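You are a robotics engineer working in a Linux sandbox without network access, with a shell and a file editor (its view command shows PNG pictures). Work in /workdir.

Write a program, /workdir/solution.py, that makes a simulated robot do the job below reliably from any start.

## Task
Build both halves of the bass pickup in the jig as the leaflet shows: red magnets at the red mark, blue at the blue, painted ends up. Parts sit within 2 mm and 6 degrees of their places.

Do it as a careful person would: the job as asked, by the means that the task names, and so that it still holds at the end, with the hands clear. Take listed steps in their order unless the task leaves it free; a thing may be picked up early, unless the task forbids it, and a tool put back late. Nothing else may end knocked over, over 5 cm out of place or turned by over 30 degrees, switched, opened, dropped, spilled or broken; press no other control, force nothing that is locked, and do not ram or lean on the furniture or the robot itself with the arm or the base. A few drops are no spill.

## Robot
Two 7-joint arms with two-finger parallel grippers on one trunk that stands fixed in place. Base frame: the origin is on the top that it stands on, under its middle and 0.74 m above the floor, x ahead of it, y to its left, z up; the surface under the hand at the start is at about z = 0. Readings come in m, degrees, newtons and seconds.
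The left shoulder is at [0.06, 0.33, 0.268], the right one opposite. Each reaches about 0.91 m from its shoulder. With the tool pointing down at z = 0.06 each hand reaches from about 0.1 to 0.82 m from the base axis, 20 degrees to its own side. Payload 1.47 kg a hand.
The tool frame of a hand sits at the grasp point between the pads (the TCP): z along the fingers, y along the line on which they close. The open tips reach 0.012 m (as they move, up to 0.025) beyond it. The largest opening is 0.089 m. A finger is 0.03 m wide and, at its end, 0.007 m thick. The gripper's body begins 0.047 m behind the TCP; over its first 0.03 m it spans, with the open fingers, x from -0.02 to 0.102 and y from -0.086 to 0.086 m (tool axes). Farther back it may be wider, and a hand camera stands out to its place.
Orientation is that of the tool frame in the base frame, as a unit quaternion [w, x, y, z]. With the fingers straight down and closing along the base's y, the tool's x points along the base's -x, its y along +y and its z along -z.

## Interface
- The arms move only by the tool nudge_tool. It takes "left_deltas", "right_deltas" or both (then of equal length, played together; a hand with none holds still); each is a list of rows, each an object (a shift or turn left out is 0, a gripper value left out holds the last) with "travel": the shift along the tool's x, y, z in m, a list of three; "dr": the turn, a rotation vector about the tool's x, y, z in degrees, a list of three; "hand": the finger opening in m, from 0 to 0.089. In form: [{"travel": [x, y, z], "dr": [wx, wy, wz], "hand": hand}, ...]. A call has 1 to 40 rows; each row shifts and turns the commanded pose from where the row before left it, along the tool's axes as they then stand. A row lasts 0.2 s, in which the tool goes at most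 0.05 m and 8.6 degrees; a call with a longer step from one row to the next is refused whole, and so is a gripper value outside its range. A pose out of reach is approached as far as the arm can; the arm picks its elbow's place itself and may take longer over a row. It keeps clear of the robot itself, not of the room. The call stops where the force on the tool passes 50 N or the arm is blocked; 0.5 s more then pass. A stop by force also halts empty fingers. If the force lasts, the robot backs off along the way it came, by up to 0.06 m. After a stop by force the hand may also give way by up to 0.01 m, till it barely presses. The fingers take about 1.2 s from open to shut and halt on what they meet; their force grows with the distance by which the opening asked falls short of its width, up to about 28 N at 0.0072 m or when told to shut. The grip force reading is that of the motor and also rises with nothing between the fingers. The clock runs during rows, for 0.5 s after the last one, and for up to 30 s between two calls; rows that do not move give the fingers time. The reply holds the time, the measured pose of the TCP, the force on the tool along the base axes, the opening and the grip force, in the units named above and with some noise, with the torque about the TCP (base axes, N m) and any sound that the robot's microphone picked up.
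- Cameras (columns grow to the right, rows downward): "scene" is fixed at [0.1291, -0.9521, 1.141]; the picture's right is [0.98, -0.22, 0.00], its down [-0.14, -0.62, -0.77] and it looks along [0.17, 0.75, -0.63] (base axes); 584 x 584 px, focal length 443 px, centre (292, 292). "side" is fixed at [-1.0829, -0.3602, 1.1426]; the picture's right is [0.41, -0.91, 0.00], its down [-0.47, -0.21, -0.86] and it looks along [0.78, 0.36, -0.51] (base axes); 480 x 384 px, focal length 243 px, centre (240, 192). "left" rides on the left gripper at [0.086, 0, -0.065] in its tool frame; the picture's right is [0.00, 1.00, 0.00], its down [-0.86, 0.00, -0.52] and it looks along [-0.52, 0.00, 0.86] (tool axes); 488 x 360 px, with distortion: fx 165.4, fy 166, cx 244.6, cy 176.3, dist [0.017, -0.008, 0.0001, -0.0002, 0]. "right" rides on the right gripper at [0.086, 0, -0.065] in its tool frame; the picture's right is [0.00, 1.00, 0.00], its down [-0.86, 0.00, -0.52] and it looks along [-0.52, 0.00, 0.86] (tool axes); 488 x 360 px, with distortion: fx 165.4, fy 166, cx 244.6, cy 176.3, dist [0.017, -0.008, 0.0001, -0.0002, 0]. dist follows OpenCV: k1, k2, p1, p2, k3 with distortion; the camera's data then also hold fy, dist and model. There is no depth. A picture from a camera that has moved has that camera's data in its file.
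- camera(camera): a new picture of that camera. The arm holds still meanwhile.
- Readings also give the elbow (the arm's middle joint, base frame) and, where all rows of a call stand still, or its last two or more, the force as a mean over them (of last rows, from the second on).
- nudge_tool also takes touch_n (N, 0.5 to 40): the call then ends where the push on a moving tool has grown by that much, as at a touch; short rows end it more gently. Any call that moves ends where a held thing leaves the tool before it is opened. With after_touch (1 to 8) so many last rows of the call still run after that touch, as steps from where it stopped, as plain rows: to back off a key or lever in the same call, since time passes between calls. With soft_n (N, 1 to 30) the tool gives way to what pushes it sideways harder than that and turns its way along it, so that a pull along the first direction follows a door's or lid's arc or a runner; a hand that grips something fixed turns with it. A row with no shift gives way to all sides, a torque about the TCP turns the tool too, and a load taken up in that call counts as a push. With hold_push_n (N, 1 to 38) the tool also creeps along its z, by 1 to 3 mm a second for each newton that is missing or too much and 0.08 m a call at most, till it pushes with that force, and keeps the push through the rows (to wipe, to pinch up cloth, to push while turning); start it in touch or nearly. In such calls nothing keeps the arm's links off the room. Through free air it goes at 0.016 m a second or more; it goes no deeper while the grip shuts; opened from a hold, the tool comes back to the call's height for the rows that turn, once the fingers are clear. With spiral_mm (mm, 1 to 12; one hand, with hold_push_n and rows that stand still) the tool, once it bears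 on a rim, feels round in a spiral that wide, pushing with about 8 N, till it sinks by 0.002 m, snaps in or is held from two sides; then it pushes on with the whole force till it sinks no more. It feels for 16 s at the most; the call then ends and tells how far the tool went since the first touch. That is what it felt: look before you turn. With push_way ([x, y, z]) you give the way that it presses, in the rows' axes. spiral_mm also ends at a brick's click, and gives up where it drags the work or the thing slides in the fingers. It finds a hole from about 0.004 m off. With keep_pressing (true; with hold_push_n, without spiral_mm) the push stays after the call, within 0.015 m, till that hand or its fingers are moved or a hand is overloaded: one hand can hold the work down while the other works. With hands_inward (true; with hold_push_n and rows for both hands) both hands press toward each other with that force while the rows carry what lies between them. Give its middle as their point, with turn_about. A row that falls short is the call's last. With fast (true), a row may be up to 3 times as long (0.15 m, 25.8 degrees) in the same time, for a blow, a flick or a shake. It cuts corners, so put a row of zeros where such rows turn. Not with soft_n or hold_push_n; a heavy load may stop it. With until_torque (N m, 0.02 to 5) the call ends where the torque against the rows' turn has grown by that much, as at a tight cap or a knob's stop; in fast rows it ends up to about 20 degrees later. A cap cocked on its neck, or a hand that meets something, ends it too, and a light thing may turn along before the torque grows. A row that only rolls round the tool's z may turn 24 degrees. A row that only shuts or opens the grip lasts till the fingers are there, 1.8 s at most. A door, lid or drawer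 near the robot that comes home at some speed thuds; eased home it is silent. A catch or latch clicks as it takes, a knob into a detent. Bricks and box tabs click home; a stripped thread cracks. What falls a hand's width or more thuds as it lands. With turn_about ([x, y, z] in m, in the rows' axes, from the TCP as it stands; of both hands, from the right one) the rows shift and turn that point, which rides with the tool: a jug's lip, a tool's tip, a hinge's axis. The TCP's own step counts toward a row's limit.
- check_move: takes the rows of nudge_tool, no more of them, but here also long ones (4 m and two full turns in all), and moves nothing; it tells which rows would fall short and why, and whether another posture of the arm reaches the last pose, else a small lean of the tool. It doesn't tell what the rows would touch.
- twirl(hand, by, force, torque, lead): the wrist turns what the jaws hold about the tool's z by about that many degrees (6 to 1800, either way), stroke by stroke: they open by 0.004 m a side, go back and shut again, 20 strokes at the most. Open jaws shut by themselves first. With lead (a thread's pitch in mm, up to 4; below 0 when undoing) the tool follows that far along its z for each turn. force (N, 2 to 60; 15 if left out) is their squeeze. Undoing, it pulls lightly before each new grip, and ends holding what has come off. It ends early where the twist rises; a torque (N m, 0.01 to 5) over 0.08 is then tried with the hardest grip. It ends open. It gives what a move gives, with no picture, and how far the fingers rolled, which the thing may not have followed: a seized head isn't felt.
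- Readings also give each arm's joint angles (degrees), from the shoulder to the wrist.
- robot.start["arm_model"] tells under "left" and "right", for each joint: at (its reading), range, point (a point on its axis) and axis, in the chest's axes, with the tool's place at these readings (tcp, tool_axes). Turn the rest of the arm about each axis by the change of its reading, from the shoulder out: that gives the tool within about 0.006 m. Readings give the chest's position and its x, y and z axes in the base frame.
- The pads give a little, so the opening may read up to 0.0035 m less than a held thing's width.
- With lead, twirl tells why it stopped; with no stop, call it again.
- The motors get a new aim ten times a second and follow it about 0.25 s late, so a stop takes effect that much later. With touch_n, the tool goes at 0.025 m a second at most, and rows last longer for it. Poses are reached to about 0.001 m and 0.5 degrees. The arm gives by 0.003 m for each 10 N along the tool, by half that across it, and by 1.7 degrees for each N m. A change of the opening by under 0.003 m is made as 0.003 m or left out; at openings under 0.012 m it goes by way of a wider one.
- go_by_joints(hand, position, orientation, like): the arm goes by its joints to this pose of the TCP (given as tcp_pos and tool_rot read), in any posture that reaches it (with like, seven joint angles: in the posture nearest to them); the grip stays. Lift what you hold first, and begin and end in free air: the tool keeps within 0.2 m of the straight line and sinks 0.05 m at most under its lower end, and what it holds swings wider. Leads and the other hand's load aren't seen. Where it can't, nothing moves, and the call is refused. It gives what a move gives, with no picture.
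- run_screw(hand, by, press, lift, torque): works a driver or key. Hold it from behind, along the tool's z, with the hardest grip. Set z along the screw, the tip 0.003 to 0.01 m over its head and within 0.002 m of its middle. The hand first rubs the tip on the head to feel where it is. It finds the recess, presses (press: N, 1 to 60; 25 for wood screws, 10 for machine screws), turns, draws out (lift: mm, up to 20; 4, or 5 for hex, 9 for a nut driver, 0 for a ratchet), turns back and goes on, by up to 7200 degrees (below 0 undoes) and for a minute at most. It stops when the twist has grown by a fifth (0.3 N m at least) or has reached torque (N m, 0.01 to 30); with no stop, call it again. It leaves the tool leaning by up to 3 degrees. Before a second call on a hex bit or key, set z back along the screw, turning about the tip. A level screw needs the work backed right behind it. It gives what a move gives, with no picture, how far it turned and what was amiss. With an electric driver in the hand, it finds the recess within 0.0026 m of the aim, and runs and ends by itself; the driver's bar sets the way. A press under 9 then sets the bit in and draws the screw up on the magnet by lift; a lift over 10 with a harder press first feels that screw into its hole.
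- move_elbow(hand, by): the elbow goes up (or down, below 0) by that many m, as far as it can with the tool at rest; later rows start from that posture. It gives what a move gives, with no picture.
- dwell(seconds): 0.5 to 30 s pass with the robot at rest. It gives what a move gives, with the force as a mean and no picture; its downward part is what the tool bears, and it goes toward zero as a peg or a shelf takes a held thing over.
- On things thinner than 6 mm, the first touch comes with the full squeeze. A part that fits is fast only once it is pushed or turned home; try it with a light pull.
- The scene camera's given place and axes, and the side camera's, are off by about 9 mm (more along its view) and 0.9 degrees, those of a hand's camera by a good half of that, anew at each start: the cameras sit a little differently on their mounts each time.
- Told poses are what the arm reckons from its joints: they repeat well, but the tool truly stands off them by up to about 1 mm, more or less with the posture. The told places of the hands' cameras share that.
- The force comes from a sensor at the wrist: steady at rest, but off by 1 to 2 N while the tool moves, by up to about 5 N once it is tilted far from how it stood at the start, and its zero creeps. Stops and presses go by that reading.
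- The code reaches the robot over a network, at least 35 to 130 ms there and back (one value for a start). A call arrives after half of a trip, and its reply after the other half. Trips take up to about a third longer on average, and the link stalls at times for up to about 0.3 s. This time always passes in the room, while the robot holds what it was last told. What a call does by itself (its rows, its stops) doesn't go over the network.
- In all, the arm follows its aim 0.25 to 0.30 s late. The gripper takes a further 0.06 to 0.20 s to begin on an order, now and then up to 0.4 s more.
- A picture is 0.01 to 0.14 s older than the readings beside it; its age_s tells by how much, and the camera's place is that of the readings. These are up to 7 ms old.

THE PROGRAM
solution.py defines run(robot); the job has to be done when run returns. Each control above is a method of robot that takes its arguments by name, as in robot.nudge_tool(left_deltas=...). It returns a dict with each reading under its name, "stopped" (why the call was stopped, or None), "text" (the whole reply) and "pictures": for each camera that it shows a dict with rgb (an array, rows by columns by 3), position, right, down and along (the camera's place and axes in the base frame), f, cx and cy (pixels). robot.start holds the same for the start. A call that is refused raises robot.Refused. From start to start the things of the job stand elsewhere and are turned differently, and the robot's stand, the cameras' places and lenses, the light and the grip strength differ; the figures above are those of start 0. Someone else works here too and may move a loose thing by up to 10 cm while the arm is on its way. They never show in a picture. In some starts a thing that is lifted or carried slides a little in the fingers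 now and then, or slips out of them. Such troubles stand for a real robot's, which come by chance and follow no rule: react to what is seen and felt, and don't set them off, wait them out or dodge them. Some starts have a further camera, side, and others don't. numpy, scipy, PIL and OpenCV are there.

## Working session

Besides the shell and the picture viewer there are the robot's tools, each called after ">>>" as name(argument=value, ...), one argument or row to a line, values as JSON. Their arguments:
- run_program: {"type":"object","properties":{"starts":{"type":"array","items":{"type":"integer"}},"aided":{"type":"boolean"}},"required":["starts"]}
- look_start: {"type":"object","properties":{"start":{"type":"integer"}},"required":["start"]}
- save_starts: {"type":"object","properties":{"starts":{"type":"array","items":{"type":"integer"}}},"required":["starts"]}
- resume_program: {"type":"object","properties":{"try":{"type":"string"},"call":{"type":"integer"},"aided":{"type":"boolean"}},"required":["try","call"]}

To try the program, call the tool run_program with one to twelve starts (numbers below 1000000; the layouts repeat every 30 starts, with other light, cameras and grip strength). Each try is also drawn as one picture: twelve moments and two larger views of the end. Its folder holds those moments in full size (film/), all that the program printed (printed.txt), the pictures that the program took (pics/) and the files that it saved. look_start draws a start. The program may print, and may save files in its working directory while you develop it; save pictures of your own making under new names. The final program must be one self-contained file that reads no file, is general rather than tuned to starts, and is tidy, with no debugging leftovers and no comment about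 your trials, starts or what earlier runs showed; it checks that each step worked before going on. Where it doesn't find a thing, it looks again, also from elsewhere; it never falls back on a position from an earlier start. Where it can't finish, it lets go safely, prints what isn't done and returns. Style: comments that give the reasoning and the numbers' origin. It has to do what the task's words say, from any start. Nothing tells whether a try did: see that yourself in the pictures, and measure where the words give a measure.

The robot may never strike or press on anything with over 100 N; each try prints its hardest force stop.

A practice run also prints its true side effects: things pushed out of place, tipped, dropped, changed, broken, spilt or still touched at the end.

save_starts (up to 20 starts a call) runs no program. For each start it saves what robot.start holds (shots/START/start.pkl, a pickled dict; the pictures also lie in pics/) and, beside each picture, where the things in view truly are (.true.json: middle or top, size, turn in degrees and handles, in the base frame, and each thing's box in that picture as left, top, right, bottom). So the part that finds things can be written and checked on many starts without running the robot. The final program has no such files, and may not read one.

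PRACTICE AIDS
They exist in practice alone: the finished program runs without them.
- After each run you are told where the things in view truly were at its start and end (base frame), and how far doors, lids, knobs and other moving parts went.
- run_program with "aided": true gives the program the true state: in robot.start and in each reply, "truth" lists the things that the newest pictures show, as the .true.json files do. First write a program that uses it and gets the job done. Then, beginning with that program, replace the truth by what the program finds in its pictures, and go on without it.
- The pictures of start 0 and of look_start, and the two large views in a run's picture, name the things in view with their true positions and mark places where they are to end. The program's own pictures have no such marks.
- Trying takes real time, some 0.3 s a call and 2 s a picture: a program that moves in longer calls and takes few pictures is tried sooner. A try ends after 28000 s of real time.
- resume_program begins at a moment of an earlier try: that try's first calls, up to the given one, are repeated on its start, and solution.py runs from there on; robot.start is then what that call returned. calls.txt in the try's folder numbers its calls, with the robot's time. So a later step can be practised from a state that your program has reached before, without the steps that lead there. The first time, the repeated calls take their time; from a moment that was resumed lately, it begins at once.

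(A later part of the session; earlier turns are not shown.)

```bash
cd /workdir; cat src/e_plan.py; ls runs | tail -20
```

```text
# --------------------------------------------------------------------------- ways to hold things

# How far the finger tips go below a thing's top. On a plate they pass its underside by 2 mm;
# on a magnet they leave 11 mm free, of which 6 go into the coil before it is let go.
DEPTH = {"plate": 0.004, "coil": 0.010, **dict.fromkeys(["cover", *COLOURS, *TUMBLED], 0.009)}
FINGER_EDGE = 0.015     # half a finger's width
AT_EDGE = 0.0105        # this far from a finger's middle, a magnet is flush with its edge
OVER_EDGE = 0.0125      # held this far out, a magnet may touch a wall and the fingers still pass


class Grip:
    """`held` is the thing's pose in the tool, `width` what the jaws span, `room` their gap on
    either side before they shut. `drawback` counts against it when grips are compared.
    A grip `to_pass` leaves the other hand room to take the thing over."""

    def __init__(self, held, width, room, drawback):
        self.held, self.width, self.drawback, self.to_pass = held, width, drawback, False
        self.opening = width + 2 * room
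        self.empty = width - 4 * MM     # the pads give by up to 3.5 mm; jaws that shut further hold nothing
        # What the fingers sweep as they shut; they thicken from 7 mm by 1 mm in 9.
        x, side, up, out = np.meshgrid(np.linspace(-FINGER_EDGE, FINGER_EDGE, 7), (1, -1),
                                       (0.001, 0.008, 0.016, 0.020, 0.028), (0, 0.5, 1))
        y = width / 2 + MM + out * (room + 0.006 + up / 9)
        self.fingers = np.stack([x, side * y, tip_reach(width) - up], -1).reshape(-1, 3)


def from_above(kind, along=0.0, room=0.005, drawback=0.0, endwise=False, lean=0):
    """A grip on an upright thing, which sits `along` toward the camera's side of the fingers.
    With a `lean` above 0 that side goes down, and the wrist goes with it."""
    width = SIZE[kind][0 if endwise else 1]
    axes = about_y(lean) @ pointing_down(90 * endwise).T
    return Grip(Pose([along, 0, tip_reach(width) - DEPTH[kind]], axes), width, room, drawback + abs(lean) / 4)


def on_its_side(direction, along, room=0.005, drawback=0.0, lean=0):
    """A grip on a lying magnet. The tips aim 1.5 mm below its underside, to stop on the floor.
    One that lies aslant is held by its rims, or else the jaws turn it square."""
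    width = abs(about_z(direction)[1, :2]) @ [MAGNET_LENGTH, 2 * MAGNET_RADIUS]
    axes = about_y(lean) @ about_z(direction) @ about_y(90)
    lowest = np.sign(lean) * FINGER_EDGE
    middle = [lowest, 0, tip_reach(width)] + about_y(lean) @ [along - lowest, 0, -MAGNET_RADIUS - 1.5 * MM]
    grip = Grip(Pose(middle + axes[:, 2] * MAGNET_LENGTH / 2, axes), width, room, drawback + abs(lean) / 4)
    grip.empty += 2 * MAGNET_RADIUS - width
    grip.fingers[:, 2] = grip.fingers[:, 2].clip(None, tip_reach(width) - 3 * MM)   # stopped there, they still hold
    return grip


def on_its_end(colour, lean, room=0.005, drawback=0.0):
    """A grip on an upright magnet's top that leaves it in the camera's view."""
    return from_above(colour, AT_EDGE - DEPTH[colour] * np.tan(np.radians(lean)), room, drawback, lean=lean)


def grips_for(thing, to_slot, on_risers, wall):
    """A lean takes the wrist away from an arm's column, and a finger's corner into a gap. It spoils
    the view and the hold, so steep ones, and any on a coil or cover, only serve to fetch a thing
    to a spare place. So do grips that are square to the nearest wall, but not to a magnet."""
    kind, grips = thing.kind, []
    leans = () if to_slot else (15, -15, 27, -27)
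    for room, tight in ((0.005, 0), (0.0025, 2)):
        if to_slot and not thing.upright:       # a magnet's painted end stands 12 mm clear of the fingers
            grips += [on_its_side(0, 0.017, room, tight) if thing.lies else from_above(kind, 0, room + MM, tight, True)]
            grips[-1].to_pass = True
            continue
        if thing.lies:
            slant = wrap(heading(wall.axes[:, 0]) - heading(thing.pose.R[:, 2]), 90)
            for quarter, skew in itertools.product(range(4), (0, slant)):
                direction, odd = 90 * quarter + skew, tight + quarter % 2 + abs(skew) / 10
                grips += [on_its_side(direction, along, room, odd + 100 * abs(along))
                          for along in (0, 0.007, -0.007, OVER_EDGE, -OVER_EDGE)]
                grips += [on_its_side(direction, np.sign(lean) * (OVER_EDGE + off * MM), room, odd + abs(off) / 2, lean)
                          for lean in leans for off in (0, 2, -3)]
        elif kind in COLOURS:
            grips += [on_its_end(kind, lean, room, tight) for lean in (0, 12, 24)]
            grips += [from_above(kind, along, room, tight + odd)        # the fingers hide those at the far edge
                      for along, odd in ((0, 1), (-AT_EDGE, 3), (OVER_EDGE, 3), (-OVER_EDGE, 6))]
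            grips += [from_above(kind, AT_EDGE + MM, room, tight + 3, lean=12)]
        elif kind == "plate":
            grips += [from_above(kind, np.sign(lean) * FINGER_EDGE, room, tight, lean=lean)
                      for lean in leans or (15, -15)]
            grips += [from_above(kind, np.sign(lean) * FINGER_EDGE, room, tight + 2, True, lean) for lean in leans]
            if abs(thing.pose.R[2, 1]) > 0.1:       # propped up on one side, it is taken by its ends' raised halves
                grips += [from_above(kind, along, room + MM, tight, True) for along in (0.012, -0.012)]
        else:
            grips += [from_above(kind, np.sign(lean) * AT_EDGE, room + MM, tight + 4 * endwise, endwise, lean)
                      for lean in leans for endwise in (False, True)]
        # Off its risers, level tips ride up over a plate; only leaning ones bite, with their corners.
        if thing.part in HOLE_RADIUS or on_risers:
            grips += [from_above(kind, along, room + MM, tight + odd, endwise)
                      for along, endwise, odd in ((0, False, 0), (0.012, False, 1), (-0.012, False, 2), (0, True, 4))]
    return grips


def clearance(points, boxes):
    """The least gap between some points and the boxes that stand higher than they are."""
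    return min(box.distance(points[points[:, 2] < box.top]).min(initial=1.0) for box in boxes) if boxes else 1.0


# The corners of the gripper's body and of its camera, and the camera's underside with 5 mm to spare.
HAND = np.array([[0.102, 0, -0.047], [0.102, 0, -0.09],
                 *([x, y, -0.047] for x in (-0.02, 0.02) for y in (-0.07, 0.07))])
CAMERA = np.array([[x, y, -0.042] for x in np.linspace(0.06, 0.102, 6) for y in np.linspace(-0.03, 0.03, 7)])


def strain(arm, tool):
    """How awkward a tool pose is for an arm: 0 is easy, 10 is at the limit."""
    def excess(value, scale):
        return (max(value, 0) / scale) ** 2

    # By check_move, the wrist gets from 0.17 to 0.72 m from its own column and to within 0.13 m
    # of the other one; the hand's corners get to within 0.09 m of either.
    reach, to_other = (np.linalg.norm(tool.backed(WRIST).p[:2] - arm.column * [1, side]) for side in (1, -1))
    hand = tool(HAND)
    to_columns = min(np.linalg.norm(hand[:, :2] - arm.column * [1, side], axis=1).min() for side in (1, -1))
    if not 0.18 < reach < 0.71 or to_other < 0.14 or to_columns < 0.09 or abs(arm.roll(tool)) > ROLL_LIMIT:
        return np.inf
    # The leaflet stands right behind the work and leans back by 0.73 m for each m of height.
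    toward_leaflet = (hand[:, 0] - 0.73 * hand[:, 2]).max()
    return (excess(0.23 - reach, 0.015) + excess(reach - 0.66, 0.02) + excess(0.18 - to_other, 0.013)
            + excess(0.125 - to_columns, 0.012) + excess(toward_leaflet - 0.37, 0.02)
            + excess(0.05 - hand[:, 2].min(), 0.008) + excess(abs(arm.roll(tool)) - 160, 7))


class Plan:
    def __init__(self, cost, arm, thing, grip, pose):
        self.cost, self.arm, self.thing, self.grip, self.pose = cost, arm, thing, grip, pose


# --------------------------------------------------------------------------- the bench

# For each kind: how high its top ends above the jig; how far above that it first meets a
# rim (the brackets, the coil's face, the magnets' ends); and how far above it is let go.
TOP = {"plate": 0.002, "coil": 0.018, "cover": 0.020, "red": 0.022, "blue": 0.022}
RIM = {"plate": 0.005, "coil": 0.003, "cover": 0.016, "red": 0.016, "blue": 0.016}
LET_GO = {"plate": 0.002, "coil": 0.0, "cover": 0.0, "red": 0.010, "blue": 0.010}
SPARE_SPOTS = ([0.045, 0.035, 0], [-0.045, -0.035, 0])      # the jig's two bare quarters


class Slot:
    """A part's place. It is `tried` once a part was held over it, and `buried` once the next
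    layer is on, which both hides the part and keeps it there."""

    def __init__(self, kind, half, hole=np.zeros(3)):
        self.kind, self.half, self.hole = kind, half, hole
        self.filled = self.tried = self.buried = False

    def __str__(self):
        return f"a {name_of(self.kind)} at the {self.half} mark"


class Bench:
    """What is known to stand where, and which hand and grip suit a move best."""

    def __init__(self, arms):
        self.arms, self.loose, self.risers = arms, [], []
        self.jig = self.stand = self.board = None
        self.coils = {half: Pose(NEST[half]) for half in COLOURS}      # where they sit in their nests
        self.failed = []        # arms and tool poses that did not work out
        self.ghosts = []        # where a close look did not find what a survey had
        # The leaflet's order: plates, coils, red magnets, blue magnets, covers.
        self.slots = [*(Slot(kind, half) for kind in ("plate", "coil") for half in COLOURS),
                      *(Slot(half, half, hole) for half in COLOURS for hole in HOLES),
                      *(Slot("cover", half) for half in COLOURS)]

    def place_of(self, slot):
        """A slot in the jig's frame. Magnets and covers follow the coil, which has some play."""
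        base = Pose(NEST[slot.half]) if slot.kind == "plate" else self.coils[slot.half]
        return base @ Pose(slot.hole + UP * TOP[slot.kind])

    def open_holes(self, half):
        return [slot.hole for slot in self.slots if slot.kind == half and not slot.filled]

    def missing(self):
        return [slot for slot in self.slots if not slot.filled]

    def seated(self):
        return [Thing(slot.kind, self.jig @ self.place_of(slot)) for slot in self.slots if slot.filled]

    def is_loose(self, thing):
        """Whether a find is more than another sight of a part that is in its place."""
        apart = 0.025 if thing.kind in TUMBLED else 0.006
        return all(np.linalg.norm(other.pose.p - thing.pose.p) > apart
                   for other in self.seated() if other.kind == thing.part)

    def fill(self, slot):
        slot.filled = True
        for earlier in self.slots[:self.slots.index(slot)]:
            earlier.buried |= earlier.half == slot.half and earlier.kind != slot.kind

    def fixtures(self):
        slabs = {"jig": self.jig, "stand": self.stand, "board": self.board}
        boxes = [Box(kind, pose) for kind, pose in slabs.items() if pose]
        boxes += [Box("riser", pose) for pose in self.risers]
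        boxes += [Box("bracket", self.jig @ Pose(nest + end)) for nest in NEST.values() for end in BRACKETS]
        return boxes + [Box(thing.kind, thing.pose) for thing in self.seated()]

    def floor_under(self, point):
        """The height of what a magnet at this point would rest on."""
        holes = [(self.stand(STAND_HOLES), STAND_HOLE_FLOOR)] if self.stand else []
        holes += [(self.jig(self.coils[half](HOLES)), JIG_TOP + TOP["plate"]) for half in COLOURS
                  if any(slot.filled for slot in self.slots if (slot.kind, slot.half) == ("coil", half))]
        for places, floor in holes:
            if np.linalg.norm((places - point)[:, :2], axis=1).min() < MAGNET_RADIUS and point[2] < floor + 0.024:
                return floor
        return max([0, *(box.top for box in self.fixtures() if box.distance(point)[0] < MM and box.top < point[2])])

    def is_on_risers(self, thing):
        """Whether it is a plate that stands well above the board, or above whatever else is under it."""
        floor = self.floor_under(thing.pose.p + UP * 0.004)     # a survey may put it that much too low
        return thing.kind == "plate" and thing.pose.p[2] - max(floor, BOARD_TOP) > 0.006

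    def others(self, thing):
        return [Box(other.kind, other.pose) for other in self.loose if other is not thing]

    def nearest_wall(self, thing):
        return min(self.fixtures(), key=lambda box: abs(box.distance(thing.pose.p)[0]))

    def turnings(self, thing):
        """The poses that are the same to a thing's shape; a magnet's start square to the nearest wall."""
        if thing.kind in COLOURS and not thing.lies:
            square = Pose(thing.pose.p, self.nearest_wall(thing).axes)
            return [square.spun(degrees) for degrees in range(0, 360, 15)]
        return [thing.pose] if thing.lies else [thing.pose, thing.pose.spun(180)]

    def vacant(self, thing, poses):
        """Those of the poses at which nothing loose lies in the thing's way. A survey may put a
        fallen plate as much too low as it is thick, so the test reaches 2 mm deeper."""
        others = self.others(thing)
        return [pose for pose in poses if clearance(Box(thing.kind, pose).filling() - 2 * MM * UP, others) > MM]

    def ways_in(self, thing, slot):
        """The poses at which a thing can be let go in a slot."""
        place = self.jig @ self.place_of(slot)
        return [pose.raised(LET_GO[slot.kind]) for pose in self.vacant(thing, [place, place.spun(180)])]

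    def spare_places(self, thing):
        poses = []
        for spot in SPARE_SPOTS:
            for degrees in range(0, 360, 30 if thing.kind in COLOURS else 180):
                if thing.lies:
                    cap = about_z(degrees)[:, 0] * MAGNET_LENGTH / 3 + UP * MAGNET_RADIUS
                    poses.append(self.jig @ lying(spot + cap, degrees))
                else:
                    poses.append(self.jig @ Pose(spot + UP * SIZE[thing.kind][2], about_z(degrees)))
        return self.vacant(thing, poses)

    def easiest(self, arm, grip, thing, poses):
        """The least cost at which a hand holds a thing at one of several poses, and that pose."""
        def effort(tool):
            repeats = sum(who is arm and np.linalg.norm(tool.p - failed.p) < 0.008 and angle_between(tool, failed) < 18
                          for who, failed in self.failed)
            return strain(arm, tool) + angle_between(arm.aim, tool) / 300 + 8 * repeats

        others, fixtures, best = self.others(thing), self.fixtures(), (np.inf, None)
        tools = [pose @ grip.held.inv() for pose in poses]
        for cost, pose, tool in sorted(zip(map(effort, tools), poses, tools), key=lambda entry: entry[0]):
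            if cost < best[0]:
                points, floor = tool(np.vstack([grip.fingers, CAMERA])), Box(thing.kind, pose).bottom
                # The floor merely stops the tips; but if it does so early, they get no hold.
                cost += 10 * max((floor - points[:, 2].min()) / MM - 1.5, 0) ** 2
                # A survey is good to about 2 mm, in height too, and landing on a fixture does no harm.
                points[:, 2] = np.maximum(points[:, 2], floor + 2.5 * MM)
                loose, fixed = clearance(points, others) / MM, clearance(points, fixtures) / MM
                cost += max(5 - min(loose, fixed), 0) ** 2 / 2 if loose > 0 and fixed > -2 else np.inf
                if cost < best[0] and arm.can_descend_to(tool):
                    best = cost, pose
        return best

    def taking_grip(self, arm, thing, slot):
        """The least cost at which a hand that is passed a part puts it in, and its grip."""
        kind = thing.part
        grips = [on_its_end(kind, lean) for lean in (0, 12)] if kind in COLOURS else [from_above(kind, room=0.006)]
        targets = self.ways_in(thing, slot)
        return min(((self.easiest(arm, grip, thing, targets)[0] + grip.drawback, grip) for grip in grips),
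                   key=lambda entry: entry[0])

    def plans(self, thing, slot, busy):
        """Each way to bring a thing to a slot or, without a slot, to a spare place."""
        targets = self.ways_in(thing, slot) if slot else self.spare_places(thing)
        grips = grips_for(thing, slot, self.is_on_risers(thing), self.nearest_wall(thing))
        for (arm, other), grip in itertools.product(itertools.permutations(self.arms), grips):
            cost, pose = self.easiest(arm, grip, thing, self.turnings(thing))
            if pose is not None:
                placing = (self.taking_grip(other, thing, slot) if grip.to_pass
                           else self.easiest(arm, grip, thing, targets))
                cost += placing[0] + grip.drawback + (arm is not busy) + 3 * (1 - thing.pose.match)
                if cost < np.inf:
                    yield Plan(cost, arm, thing, grip, pose)

    def best_plan(self, slot, busy):
        """The easiest move that fills a slot. If there is none, or only a poor one, a move
        that sets something aside (once): what lies on the nest, else a part or its neighbour."""
        def near(point):
            return [thing for thing in self.loose if Box(thing.kind, thing.pose).distance(point)[0] < 0.035]

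        parts = [thing for thing in self.loose if thing.part == slot.kind]
        if not parts:
            raise Setback(f"nothing was found for {slot}")
        direct = [plan for thing in parts for plan in self.plans(thing, slot, busy)]
        best = min(direct, key=lambda plan: plan.cost, default=None)
        if best and best.cost < 25:
            return best, slot
        for things in (near(self.jig(NEST[slot.half])), parts, [t for part in parts for t in near(part.pose.p)]):
            aside = min((plan for thing in things if not thing.set_aside for plan in self.plans(thing, None, busy)),
                        key=lambda plan: plan.cost, default=None)
            if aside and (not best or aside.cost < best.cost - 10):
                return aside, None
        if not best:
            self.ghosts = [thing.pose.p for thing in parts]     # finds that were doubted get another chance
            raise Setback(f"no hand can get at the part for {slot}")
        return best, slot
048_start81
049_start81
050_start77
050_start86
050_start88
050_start89
050_start90
050_start95
051_start104
051_start108
051_start111
051_start91
051_start94
051_start97
052_start91
054_start91
055_start91
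056_start91
057_start91
058_start91
```

```bash
cd /workdir; cat src/d_find.py
```

```text
# --------------------------------------------------------------------------- finding things

def paintedness(rgb, colour):
    """About 0.5 on the paint and below 0.1 on wood, copper, brass and anything grey."""
    r, g, b = np.moveaxis(rgb, -1, 0)
    if colour == "red":
        return (r - g - 1.5 * np.maximum(g - b, 0)) / (r + 15)
    return (b - np.maximum(r, g) / 2 - r / 2) / (b + 15)


def label_pixels(view):
    """The middles of the jig's red and blue labels in a picture, or None."""
    found = {colour: [] for colour in COLOURS}
    # Bluish light tints the brackets beside the blue label, and glare pales both labels.
    for colour, threshold in itertools.product(COLOURS, (0.3, 0.2, 0.4, 0.14)):
        mask = ndimage.binary_closing(paintedness(view.rgb, colour) > threshold, iterations=2)
        blobs = ndimage.label(mask)[0]
        for index in np.flatnonzero(np.bincount(blobs.ravel()) > 60)[1:]:
            points = view.on_level(np.argwhere(blobs == index)[:, ::-1], JIG_TOP)[:, :2] / MM
            middle, sides, _ = cv2.minAreaRect(points.astype(np.float32))
            # Before the camera is calibrated, sizes may be off by a fifth.
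            if np.allclose(sorted(sides, reverse=True), np.divide(MARK_SIZE, MM), rtol=0.2, atol=2):
                found[colour].append(np.r_[np.multiply(middle, MM), JIG_TOP])
    apart = np.linalg.norm(MARK["red"] - MARK["blue"])
    for pair in itertools.product(*found.values()):
        if abs(np.linalg.norm(pair[0] - pair[1]) / apart - 1) < 0.2:
            return view.project(np.array(pair))
    return None


def jig_in(view):
    """The jig's rough pose from one picture, or None."""
    pixels = label_pixels(view)
    if pixels is None:
        return None
    red, blue = view.on_level(pixels, JIG_TOP)
    return Pose((red + blue) / 2, about_z(heading(blue - red) - heading(MARK["blue"])))


def calibrate_on(views, jig):
    """Solve for the jig's pose and the camera's mount from pictures at several turns of
    the hand: first by the labels' middles, then by their edges."""
    sightings = [(view, label_pixels(view)) for view in views]
    loose = leeway(20, 20, 0, 0, 0, 5)

    def misfit(state):
        marks = jig.varied(state[:6] * loose[:6])(list(MARK.values()))
        return np.concatenate([state, *((view.project(marks, state[6:] * MOUNT_LEEWAY) - pixels).ravel()
                                        for view, pixels in sightings if pixels is not None)])

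    state = least_squares(misfit, np.zeros(12), loss="soft_l1", f_scale=2).x
    views[0].arm.mount = state[6:] * MOUNT_LEEWAY
    return fit(views, flat_shape("jig"), jig.varied(state[:6] * loose[:6]), loose,
               (6, 4, 3, 2, 1.5, 1.5), calibrate=True)


def nearest_views(views, point, count=3):
    """The views that see a point from closest by. They are all of one arm, since the two
    arms' readings differ by a millimetre or two."""
    views = sorted(views, key=lambda view: (not view.sees(np.array([point]))[0],
                                            np.linalg.norm(view.told.p - point)))
    return [view for view in views if view.arm is views[0].arm][:count]


def colour_at(views, points):
    """The median colour at some points, in the first of the views that sees half of them."""
    for view in views:
        seen = view.sees(points)
        if seen.mean() >= 0.5:
            return np.median(view.sample(view.project(points[seen])), axis=0)
    return np.zeros(3)


class EdgeMap:
    """The edges in all views, laid on one level of the bench and sorted by direction.
    What really lies at that level adds up from view to view; the rest is smeared out."""

    CELL, SECTORS = 2 * MM, 8

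    def __init__(self, views, z):
        eyes = np.array([view.told.p[:2] for view in views])
        self.z, self.corner = z, eyes.min(0) - 0.2
        x, y = (np.arange(a, b, self.CELL) for a, b in zip(self.corner, eyes.max(0) + 0.2))
        grid = np.stack(np.meshgrid(x, y, [z], indexing="ij"), -1)[:, :, 0]
        total, weights = 0, 1e-3
        for view in views:
            picture = view.sample(view.project(grid))
            dx, dy = (cv2.Sobel(picture, -1, *order) / 8 for order in ((0, 1), (1, 0)))
            slopes = np.array([np.linalg.norm(dx * np.cos(a) + dy * np.sin(a), axis=2)
                               for a in np.arange(self.SECTORS) * np.pi / self.SECTORS])
            slopes = np.maximum(slopes - np.roll(slopes, self.SECTORS // 2, axis=0), 0)
            slopes = ndimage.maximum_filter(slopes, (1, 2, 2))
            way = view.told.p - grid
            weight = ndimage.binary_erosion(view.sees(grid), iterations=2) * (
                way[..., 2] / np.linalg.norm(way, axis=2)) ** 4      # steep views are the sharp ones
            total, weights = total + slopes / (slopes + 8) * weight, weights + weight
        self.strength = (total / np.maximum(weights, 0.1)).astype(np.float32)

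    def oblongs(self, outline, count):
        """The poses at which a rectangle's outline lies best."""
        side = np.round(np.array([heading(np.cross(t, UP) * np.sign(np.cross(t, UP) @ p))
                                  for p, t in zip(outline[:, :3], outline[:, 3:6])])) % 360
        pad = int(np.linalg.norm(outline[:, :2], axis=1).max() / self.CELL) + 2
        padded = np.pad(self.strength, ((0, 0), (pad, pad), (pad, pad)))
        rows, columns = self.strength.shape[1:]
        best, best_yaw = np.zeros((2, rows, columns), np.float32)
        for yaw in np.arange(0, 180, np.degrees(1.2 / pad)):
            sides = []
            for facing in np.unique(side):
                points = outline[side == facing, :3]
                points = points[np.linspace(0, len(points) - 1, 8).astype(int)] @ about_z(yaw).T
                plane = padded[round((facing + yaw) / 180 * self.SECTORS) % self.SECTORS]
                sides.append(sum(plane[i:i + rows, j:j + columns] for i, j in
                                 np.round(points[:, :2] / self.CELL).astype(int) + pad) / 8)
            score = (sum(sides) / 4 + np.minimum.reduce(sides)) / 2    # all four sides have to show
            best_yaw[score > best] = yaw
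            best = np.maximum(best, score)
        peaks = np.argwhere((best == ndimage.maximum_filter(best, 7)) & (best > 0.2))
        poses = []
        for i, j in sorted(peaks, key=lambda peak: -best[tuple(peak)])[:count]:
            poses.append(Pose([*(self.corner + (np.array([i, j]) - 0.5) * self.CELL), self.z], about_z(best_yaw[i, j])))
        return poses


def bench_picture(view, z, cell=MM):
    """The steep part of a view as a map of the level z: its points, colours and what is seen."""
    steps = np.arange(-1, 1, cell / (view.told.p[2] - z)) * (view.told.p[2] - z) * 1.1
    grid = np.stack(np.meshgrid(view.told.p[0] + steps, view.told.p[1] + steps, [z]), -1)[:, :, 0]
    return grid, view.sample(view.project(grid)), view.sees(grid)


def spots(image, radius, threshold):
    """Indices of the round bright spots in an image: where it curves down in every direction."""
    xx, xy, yy = (ndimage.gaussian_filter(image, 0.6 * radius, order) * (0.6 * radius) ** 2
                  for order in ((2, 0), (1, 1), (0, 2)))
    roundness = -(xx + yy) / 2 - np.hypot((xx - yy) / 2, xy)
    return np.argwhere((roundness == ndimage.maximum_filter(roundness, 5)) & (roundness > threshold))


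def hole_rows(view):
    """Rows of four evenly spaced dark holes: the pixels of each row's middle and of its ends."""
    grid, colours, seen = bench_picture(view, 0.02)
    holes = np.array([grid[i, j] for i, j in spots(-np.log(colours.mean(2).clip(0) + 10), 4, 0.04)
                      if seen[i, j]]).reshape(-1, 3)
    rows = []
    for a, b in itertools.combinations(holes, 2):
        if 0.027 < np.linalg.norm(b - a) < 0.045:       # 36 mm, seen at a slant or at another level
            inner = [np.linalg.norm(holes - (a + (b - a) * t), axis=1).min() for t in (1 / 3, 2 / 3)]
            if max(inner) < 2 * MM:
                rows.append(view.project(np.array([(a + b) / 2, a, b])))
    return rows


def paint_spots(view, colour, jig):
    """The pixels of lone spots of paint as large as a magnet's end. The lettering breaks
    the jig's label up into such spots, so the label is left out."""
    grid, colours, seen = bench_picture(view, JIG_TOP)
    seen &= (abs(jig.inv()(grid) - MARK[colour])[..., :2] > np.divide(MARK_SIZE, 2) + 2 * MM).any(-1)
    paint = paintedness(colours.clip(0), colour)
    ring = np.round(arc(0 * UP, 9, ANY)[:, :2]).astype(int)
    found = []
    for i, j in spots(np.maximum(paint, -0.1), 4, 0.03):
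        around = paint[tuple(np.clip(ring + [i, j], 0, len(paint) - 1).T)]
        # A quarter of the ring round it may touch the paint of its neighbours.
        if seen[i, j] and paint[i, j] > 0.12 and np.sort(around)[-5] < 0.5 * paint[i, j]:
            found.append(view.project(grid[i, j])[None])
    return found


def triangulate(views, sightings):
    """Points on the bench that two or more views agree on. `sightings` holds for each view a
    list of pixel arrays, whose first pixel counts. Yields each point and who saw it."""
    rays = [(view, pixels, view.camera().p, unit(view.rays(pixels[0])[0]))
            for view, seen in zip(views, sightings) for pixels in seen]
    squashes = [np.eye(3) - np.outer(ray[3], ray[3]) for ray in rays]

    def meet(group):
        point = np.linalg.solve(sum(squashes[i] for i in group),
                                sum(squashes[i] @ rays[i][2] for i in group))
        return point, max(np.linalg.norm(squashes[i] @ (point - rays[i][2])) for i in group)

    groups = []
    for pair in itertools.combinations(range(len(rays)), 2):
        a, b = (rays[i] for i in pair)
        if a[0] is not b[0] and a[3] @ b[3] < 0.97:      # rays under 14 degrees apart tell no height
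            point, miss = meet(pair)
            if miss < 1.5 * MM and -0.003 < point[2] < 0.057:
                group = [i for i, ray in enumerate(rays)
                         if np.linalg.norm(squashes[i] @ (point - ray[2])) < 3 * MM]
                groups.append((-len({rays[i][0] for i in group}), miss, group))
    taken = set()
    for _, _, group in sorted(groups):
        if taken.isdisjoint(group):
            taken.update(group)
            yield meet(group)[0], [rays[i][:2] for i in group]


def best_fit(views, shape, guesses, loose):
    """The best of the fits from several first guesses; a nearly perfect one ends the search."""
    poses = []
    for guess in guesses:
        poses.append(fit(views, shape, guess, loose))
        if poses[-1].match > 0.93:
            break
    return max(poses, key=lambda pose: pose.match)


def around(pose, spread=3 * MM):
    """First guesses that together catch a thing within 5 mm of a pose."""
    return [pose.shifted([x * spread, y * spread, 0]) for x in (0, -1, 1) for y in (0, -1, 1)]


def fit_flat(views, kind, guess):
    """A plate, coil or cover lies level, unless it fits clearly better leaning on an edge."""
    shape, level = loose_shape(kind), guess.levelled()
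    pose = best_fit(views, shape, around(level), leeway(3, 3, 2, 0, 0, 4))
    if pose.match > 0.93:
        return pose
    wide = SIZE[kind][1] > SIZE[kind][2]        # on its edge, a part would sooner tip over than lean sideways
    leans = [level.varied(np.radians([0, 0, 0, *lean, 0])) for lean in [(18, 0), (-18, 0)] * wide + [(0, 12), (0, -12)]]
    leaning = best_fit(views, shape, [guess, *leans], leeway(2, 2, 2, 12 * wide, 12, 4))
    return leaning if leaning.match > pose.match + 0.1 else pose


def distinct(things, apart, least):
    """Of things found twice, the better match counts."""
    kept = []
    for thing in sorted(things, key=lambda thing: -thing.pose.match):
        if thing.pose.match > least and all(np.hypot(*(thing.pose.p - other.pose.p)[:2]) > apart for other in kept):
            kept.append(thing)
    return kept


def brass(r, g, b):
    return (b < 0.5 * g) & (g > 0.66 * r)


def copper(r, g, b):
    return (b < 0.6 * g) & (g < 0.66 * r)


def cream(r, g, b):
    """Less yellow than the wood, and tinted neither like the jig nor like its labels."""
    return 0.72 * g < b < 1.03 * g and 0.85 * g < r < 1.15 * g


MATERIAL = {"plate": brass, "coil": copper, "cover": cream}


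def kind_by_colour(view, pose):
    """What a top face is made of. A highlight may whiten much of a plate's brass; a coil is
    much darker than the bench, a cover brighter."""
    points = pose([[x, y, 0] for x in np.linspace(-0.024, 0.024, 9) for y in (-0.008, 0.008)])
    if np.mean(brass(*view.sample(view.project(points)).T) & view.sees(points)) > 0.3:
        return "plate"
    return "cover" if colour_at([view], points).mean() > 0.8 * np.median(view.rgb) else "coil"


def find_holed(views, kind):
    """Upright coils or covers."""
    things = []
    for middle, seers in triangulate(views, [hole_rows(view) for view in views]):
        view, pixels = min(seers, key=lambda seer: np.linalg.norm(seer[0].told.p - middle))
        a, b = view.on_level(pixels[1:], middle[2])
        guess = Pose(middle, about_z(heading(b - a)))
        if kind_by_colour(view, guess) == kind:
            things.append(Thing(kind, fit_flat(nearest_views(views, middle), kind, guess)))
    return things


def find_faces(views, kind):
    """Parts that show no holes on top, by their outline and colour. They may lie on the bench,
    on the board, on the jig (where the plates' risers end, too) or on another part."""
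    things = []
    for floor in (0, 0.009, 0.017, 0.026):
        for guess in EdgeMap(views, floor + SIZE[kind][2]).oblongs(OUTLINE[kind], 20):
            thing, close = Thing(kind, guess), nearest_views(views, guess.p)
            face = guess(np.array([[x, y, 0] for x in (-0.35, -0.1, 0.1, 0.35) for y in (-0.2, 0, 0.2)]) * SIZE[kind])
            # A highlight may whiten the face in one view, but not in all.
            if any(MATERIAL[thing.part](*colour_at([view], face)) for view in close):
                thing.pose = fit_flat(close, kind, guess)
                if kind == "plate" or (thing.pose.match > 0.72 and thing.pose.seen > 0.8):
                    things.append(thing)
                if "on edge" in kind:       # the side of an upright part can pass for so plain a strip
                    thing.pose.match *= 0.8
    return things


def find_parts(views, part, count, is_loose):
    """Plates, coils or covers, however they lie. Tumbled ones are slow to find, and are
    looked for only if fewer than `count` upright ones are plain to see."""
    def counts(thing):      # the holes in an upturned cover's floor make it an upright one sunk into the bench
        return is_loose(thing) and thing.pose.p[2] > SIZE[thing.kind][2] - 3 * MM

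    things = find_faces(views, part) if part == "plate" else find_holed(views, part)
    things = distinct(filter(counts, things), 0.02, 0.45)
    if sum(thing.pose.match > 0.88 for thing in things) < count:
        things += [thing for kind in TUMBLED if TUMBLED[kind] == part for thing in find_faces(views, kind)]
    return distinct(filter(counts, things), 0.02, 0.45)


def find_stand(views):
    """The magnets' stand: an oblong of its size that is browner and darker than the bench."""
    for guess in EdgeMap(views, SIZE["stand"][2]).oblongs(OUTLINE["stand"], 6):
        close = nearest_views(views, guess.p)
        r, g, b = colour_at(close, guess(STAND_HOLES * [1, 0.3, 1]))
        if r > 1.1 * g and g > b and g < 0.85 * colour_at(close, guess(OUTLINE["stand"][:, :3] * 1.25))[1]:
            pose = fit(close, flat_shape("stand"), guess, leeway(3, 3, 2, 0, 0, 3))
            if pose.match > 0.5:
                return pose.at_height(SIZE["stand"][2])
    return None


def find_board(views):
    """The board that the parts are laid out on: the largest green patch, if it has its size."""
    patches = []
    for view in views:
        grid, colours, seen = bench_picture(view, BOARD_TOP, 2 * MM)
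        r, g, b = np.moveaxis(colours, -1, 0)
        blobs = ndimage.label(ndimage.binary_opening(seen & (g > 1.15 * r) & (g > b)))[0]
        patches.append(grid[blobs == np.bincount(blobs.ravel(), minlength=2)[1:].argmax() + 1][:, :2])
    middle, _, yaw = cv2.minAreaRect(max(patches, key=len).astype(np.float32))
    guesses = [Pose([*middle, BOARD_TOP], about_z(yaw + quarter)) for quarter in (0, 90)]
    pose = best_fit(nearest_views(views, guesses[0].p), flat_shape("board"), guesses, leeway(4, 4, 0.5, 0, 0, 3))
    return pose.at_height(BOARD_TOP) if pose.match > 0.6 else None


def lying(cap, direction):
    """A magnet that lies with its paint at `cap`, pointing along a heading; its x points up."""
    axes = about_z(direction) @ about_y(90) @ about_z(180)
    return Pose(cap - axes @ CAP, axes)


def fit_lying(views, colour, cap):
    """The steel lies where a stripe beside the paint differs from both of its sides."""
    stripe = np.array([[[0, y, -d] for d in np.linspace(0.008, 0.018, 6)] for y in (0, 0.0062, -0.0062)])

    def contrast(pose):
        middle, left, right = np.concatenate([view.sample(view.project(pose(stripe))) for view in views], 1)
        return np.minimum(*(np.linalg.norm(middle - side, axis=1) for side in (left, right))).mean()

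    guess = max((lying(cap, direction) for direction in range(0, 360, 6)), key=contrast)
    return fit(views, magnet_shape(colour, True), guess, leeway(0, 1.5, 1.5, 6, swell=BLEED), (2.5, 1.5, 1.5))


def find_magnets(views, colour, jig, floor_under):
    """A survey's heights are good to 3 mm. That tells a magnet that stands (paint 17 mm above
    its floor) from one that lies (4 mm) and from those printed on the leaflet."""
    things = []
    for cap, seers in triangulate(views, [paint_spots(view, colour, jig) for view in views]):
        close = nearest_views([view for view, _ in seers], cap)
        pose = fit(close, magnet_shape(colour), Pose(cap - CAP), leeway(2, 2, 2, swell=BLEED), (2, 1.5, 1.5))
        floor = floor_under(pose.p)
        height = pose(CAP)[2] - floor
        if -0.003 < height < 0.011:
            things.append(Thing(colour, fit_lying(close, colour, np.r_[cap[:2], floor + MAGNET_RADIUS])))
        elif 0.011 <= height < 0.023:
            match, pose = pose.match, pose.at_height(floor + MAGNET_LENGTH)
            pose.match = match
            things.append(Thing(colour, pose))
    return distinct(things, 0.005, 0.35)
```

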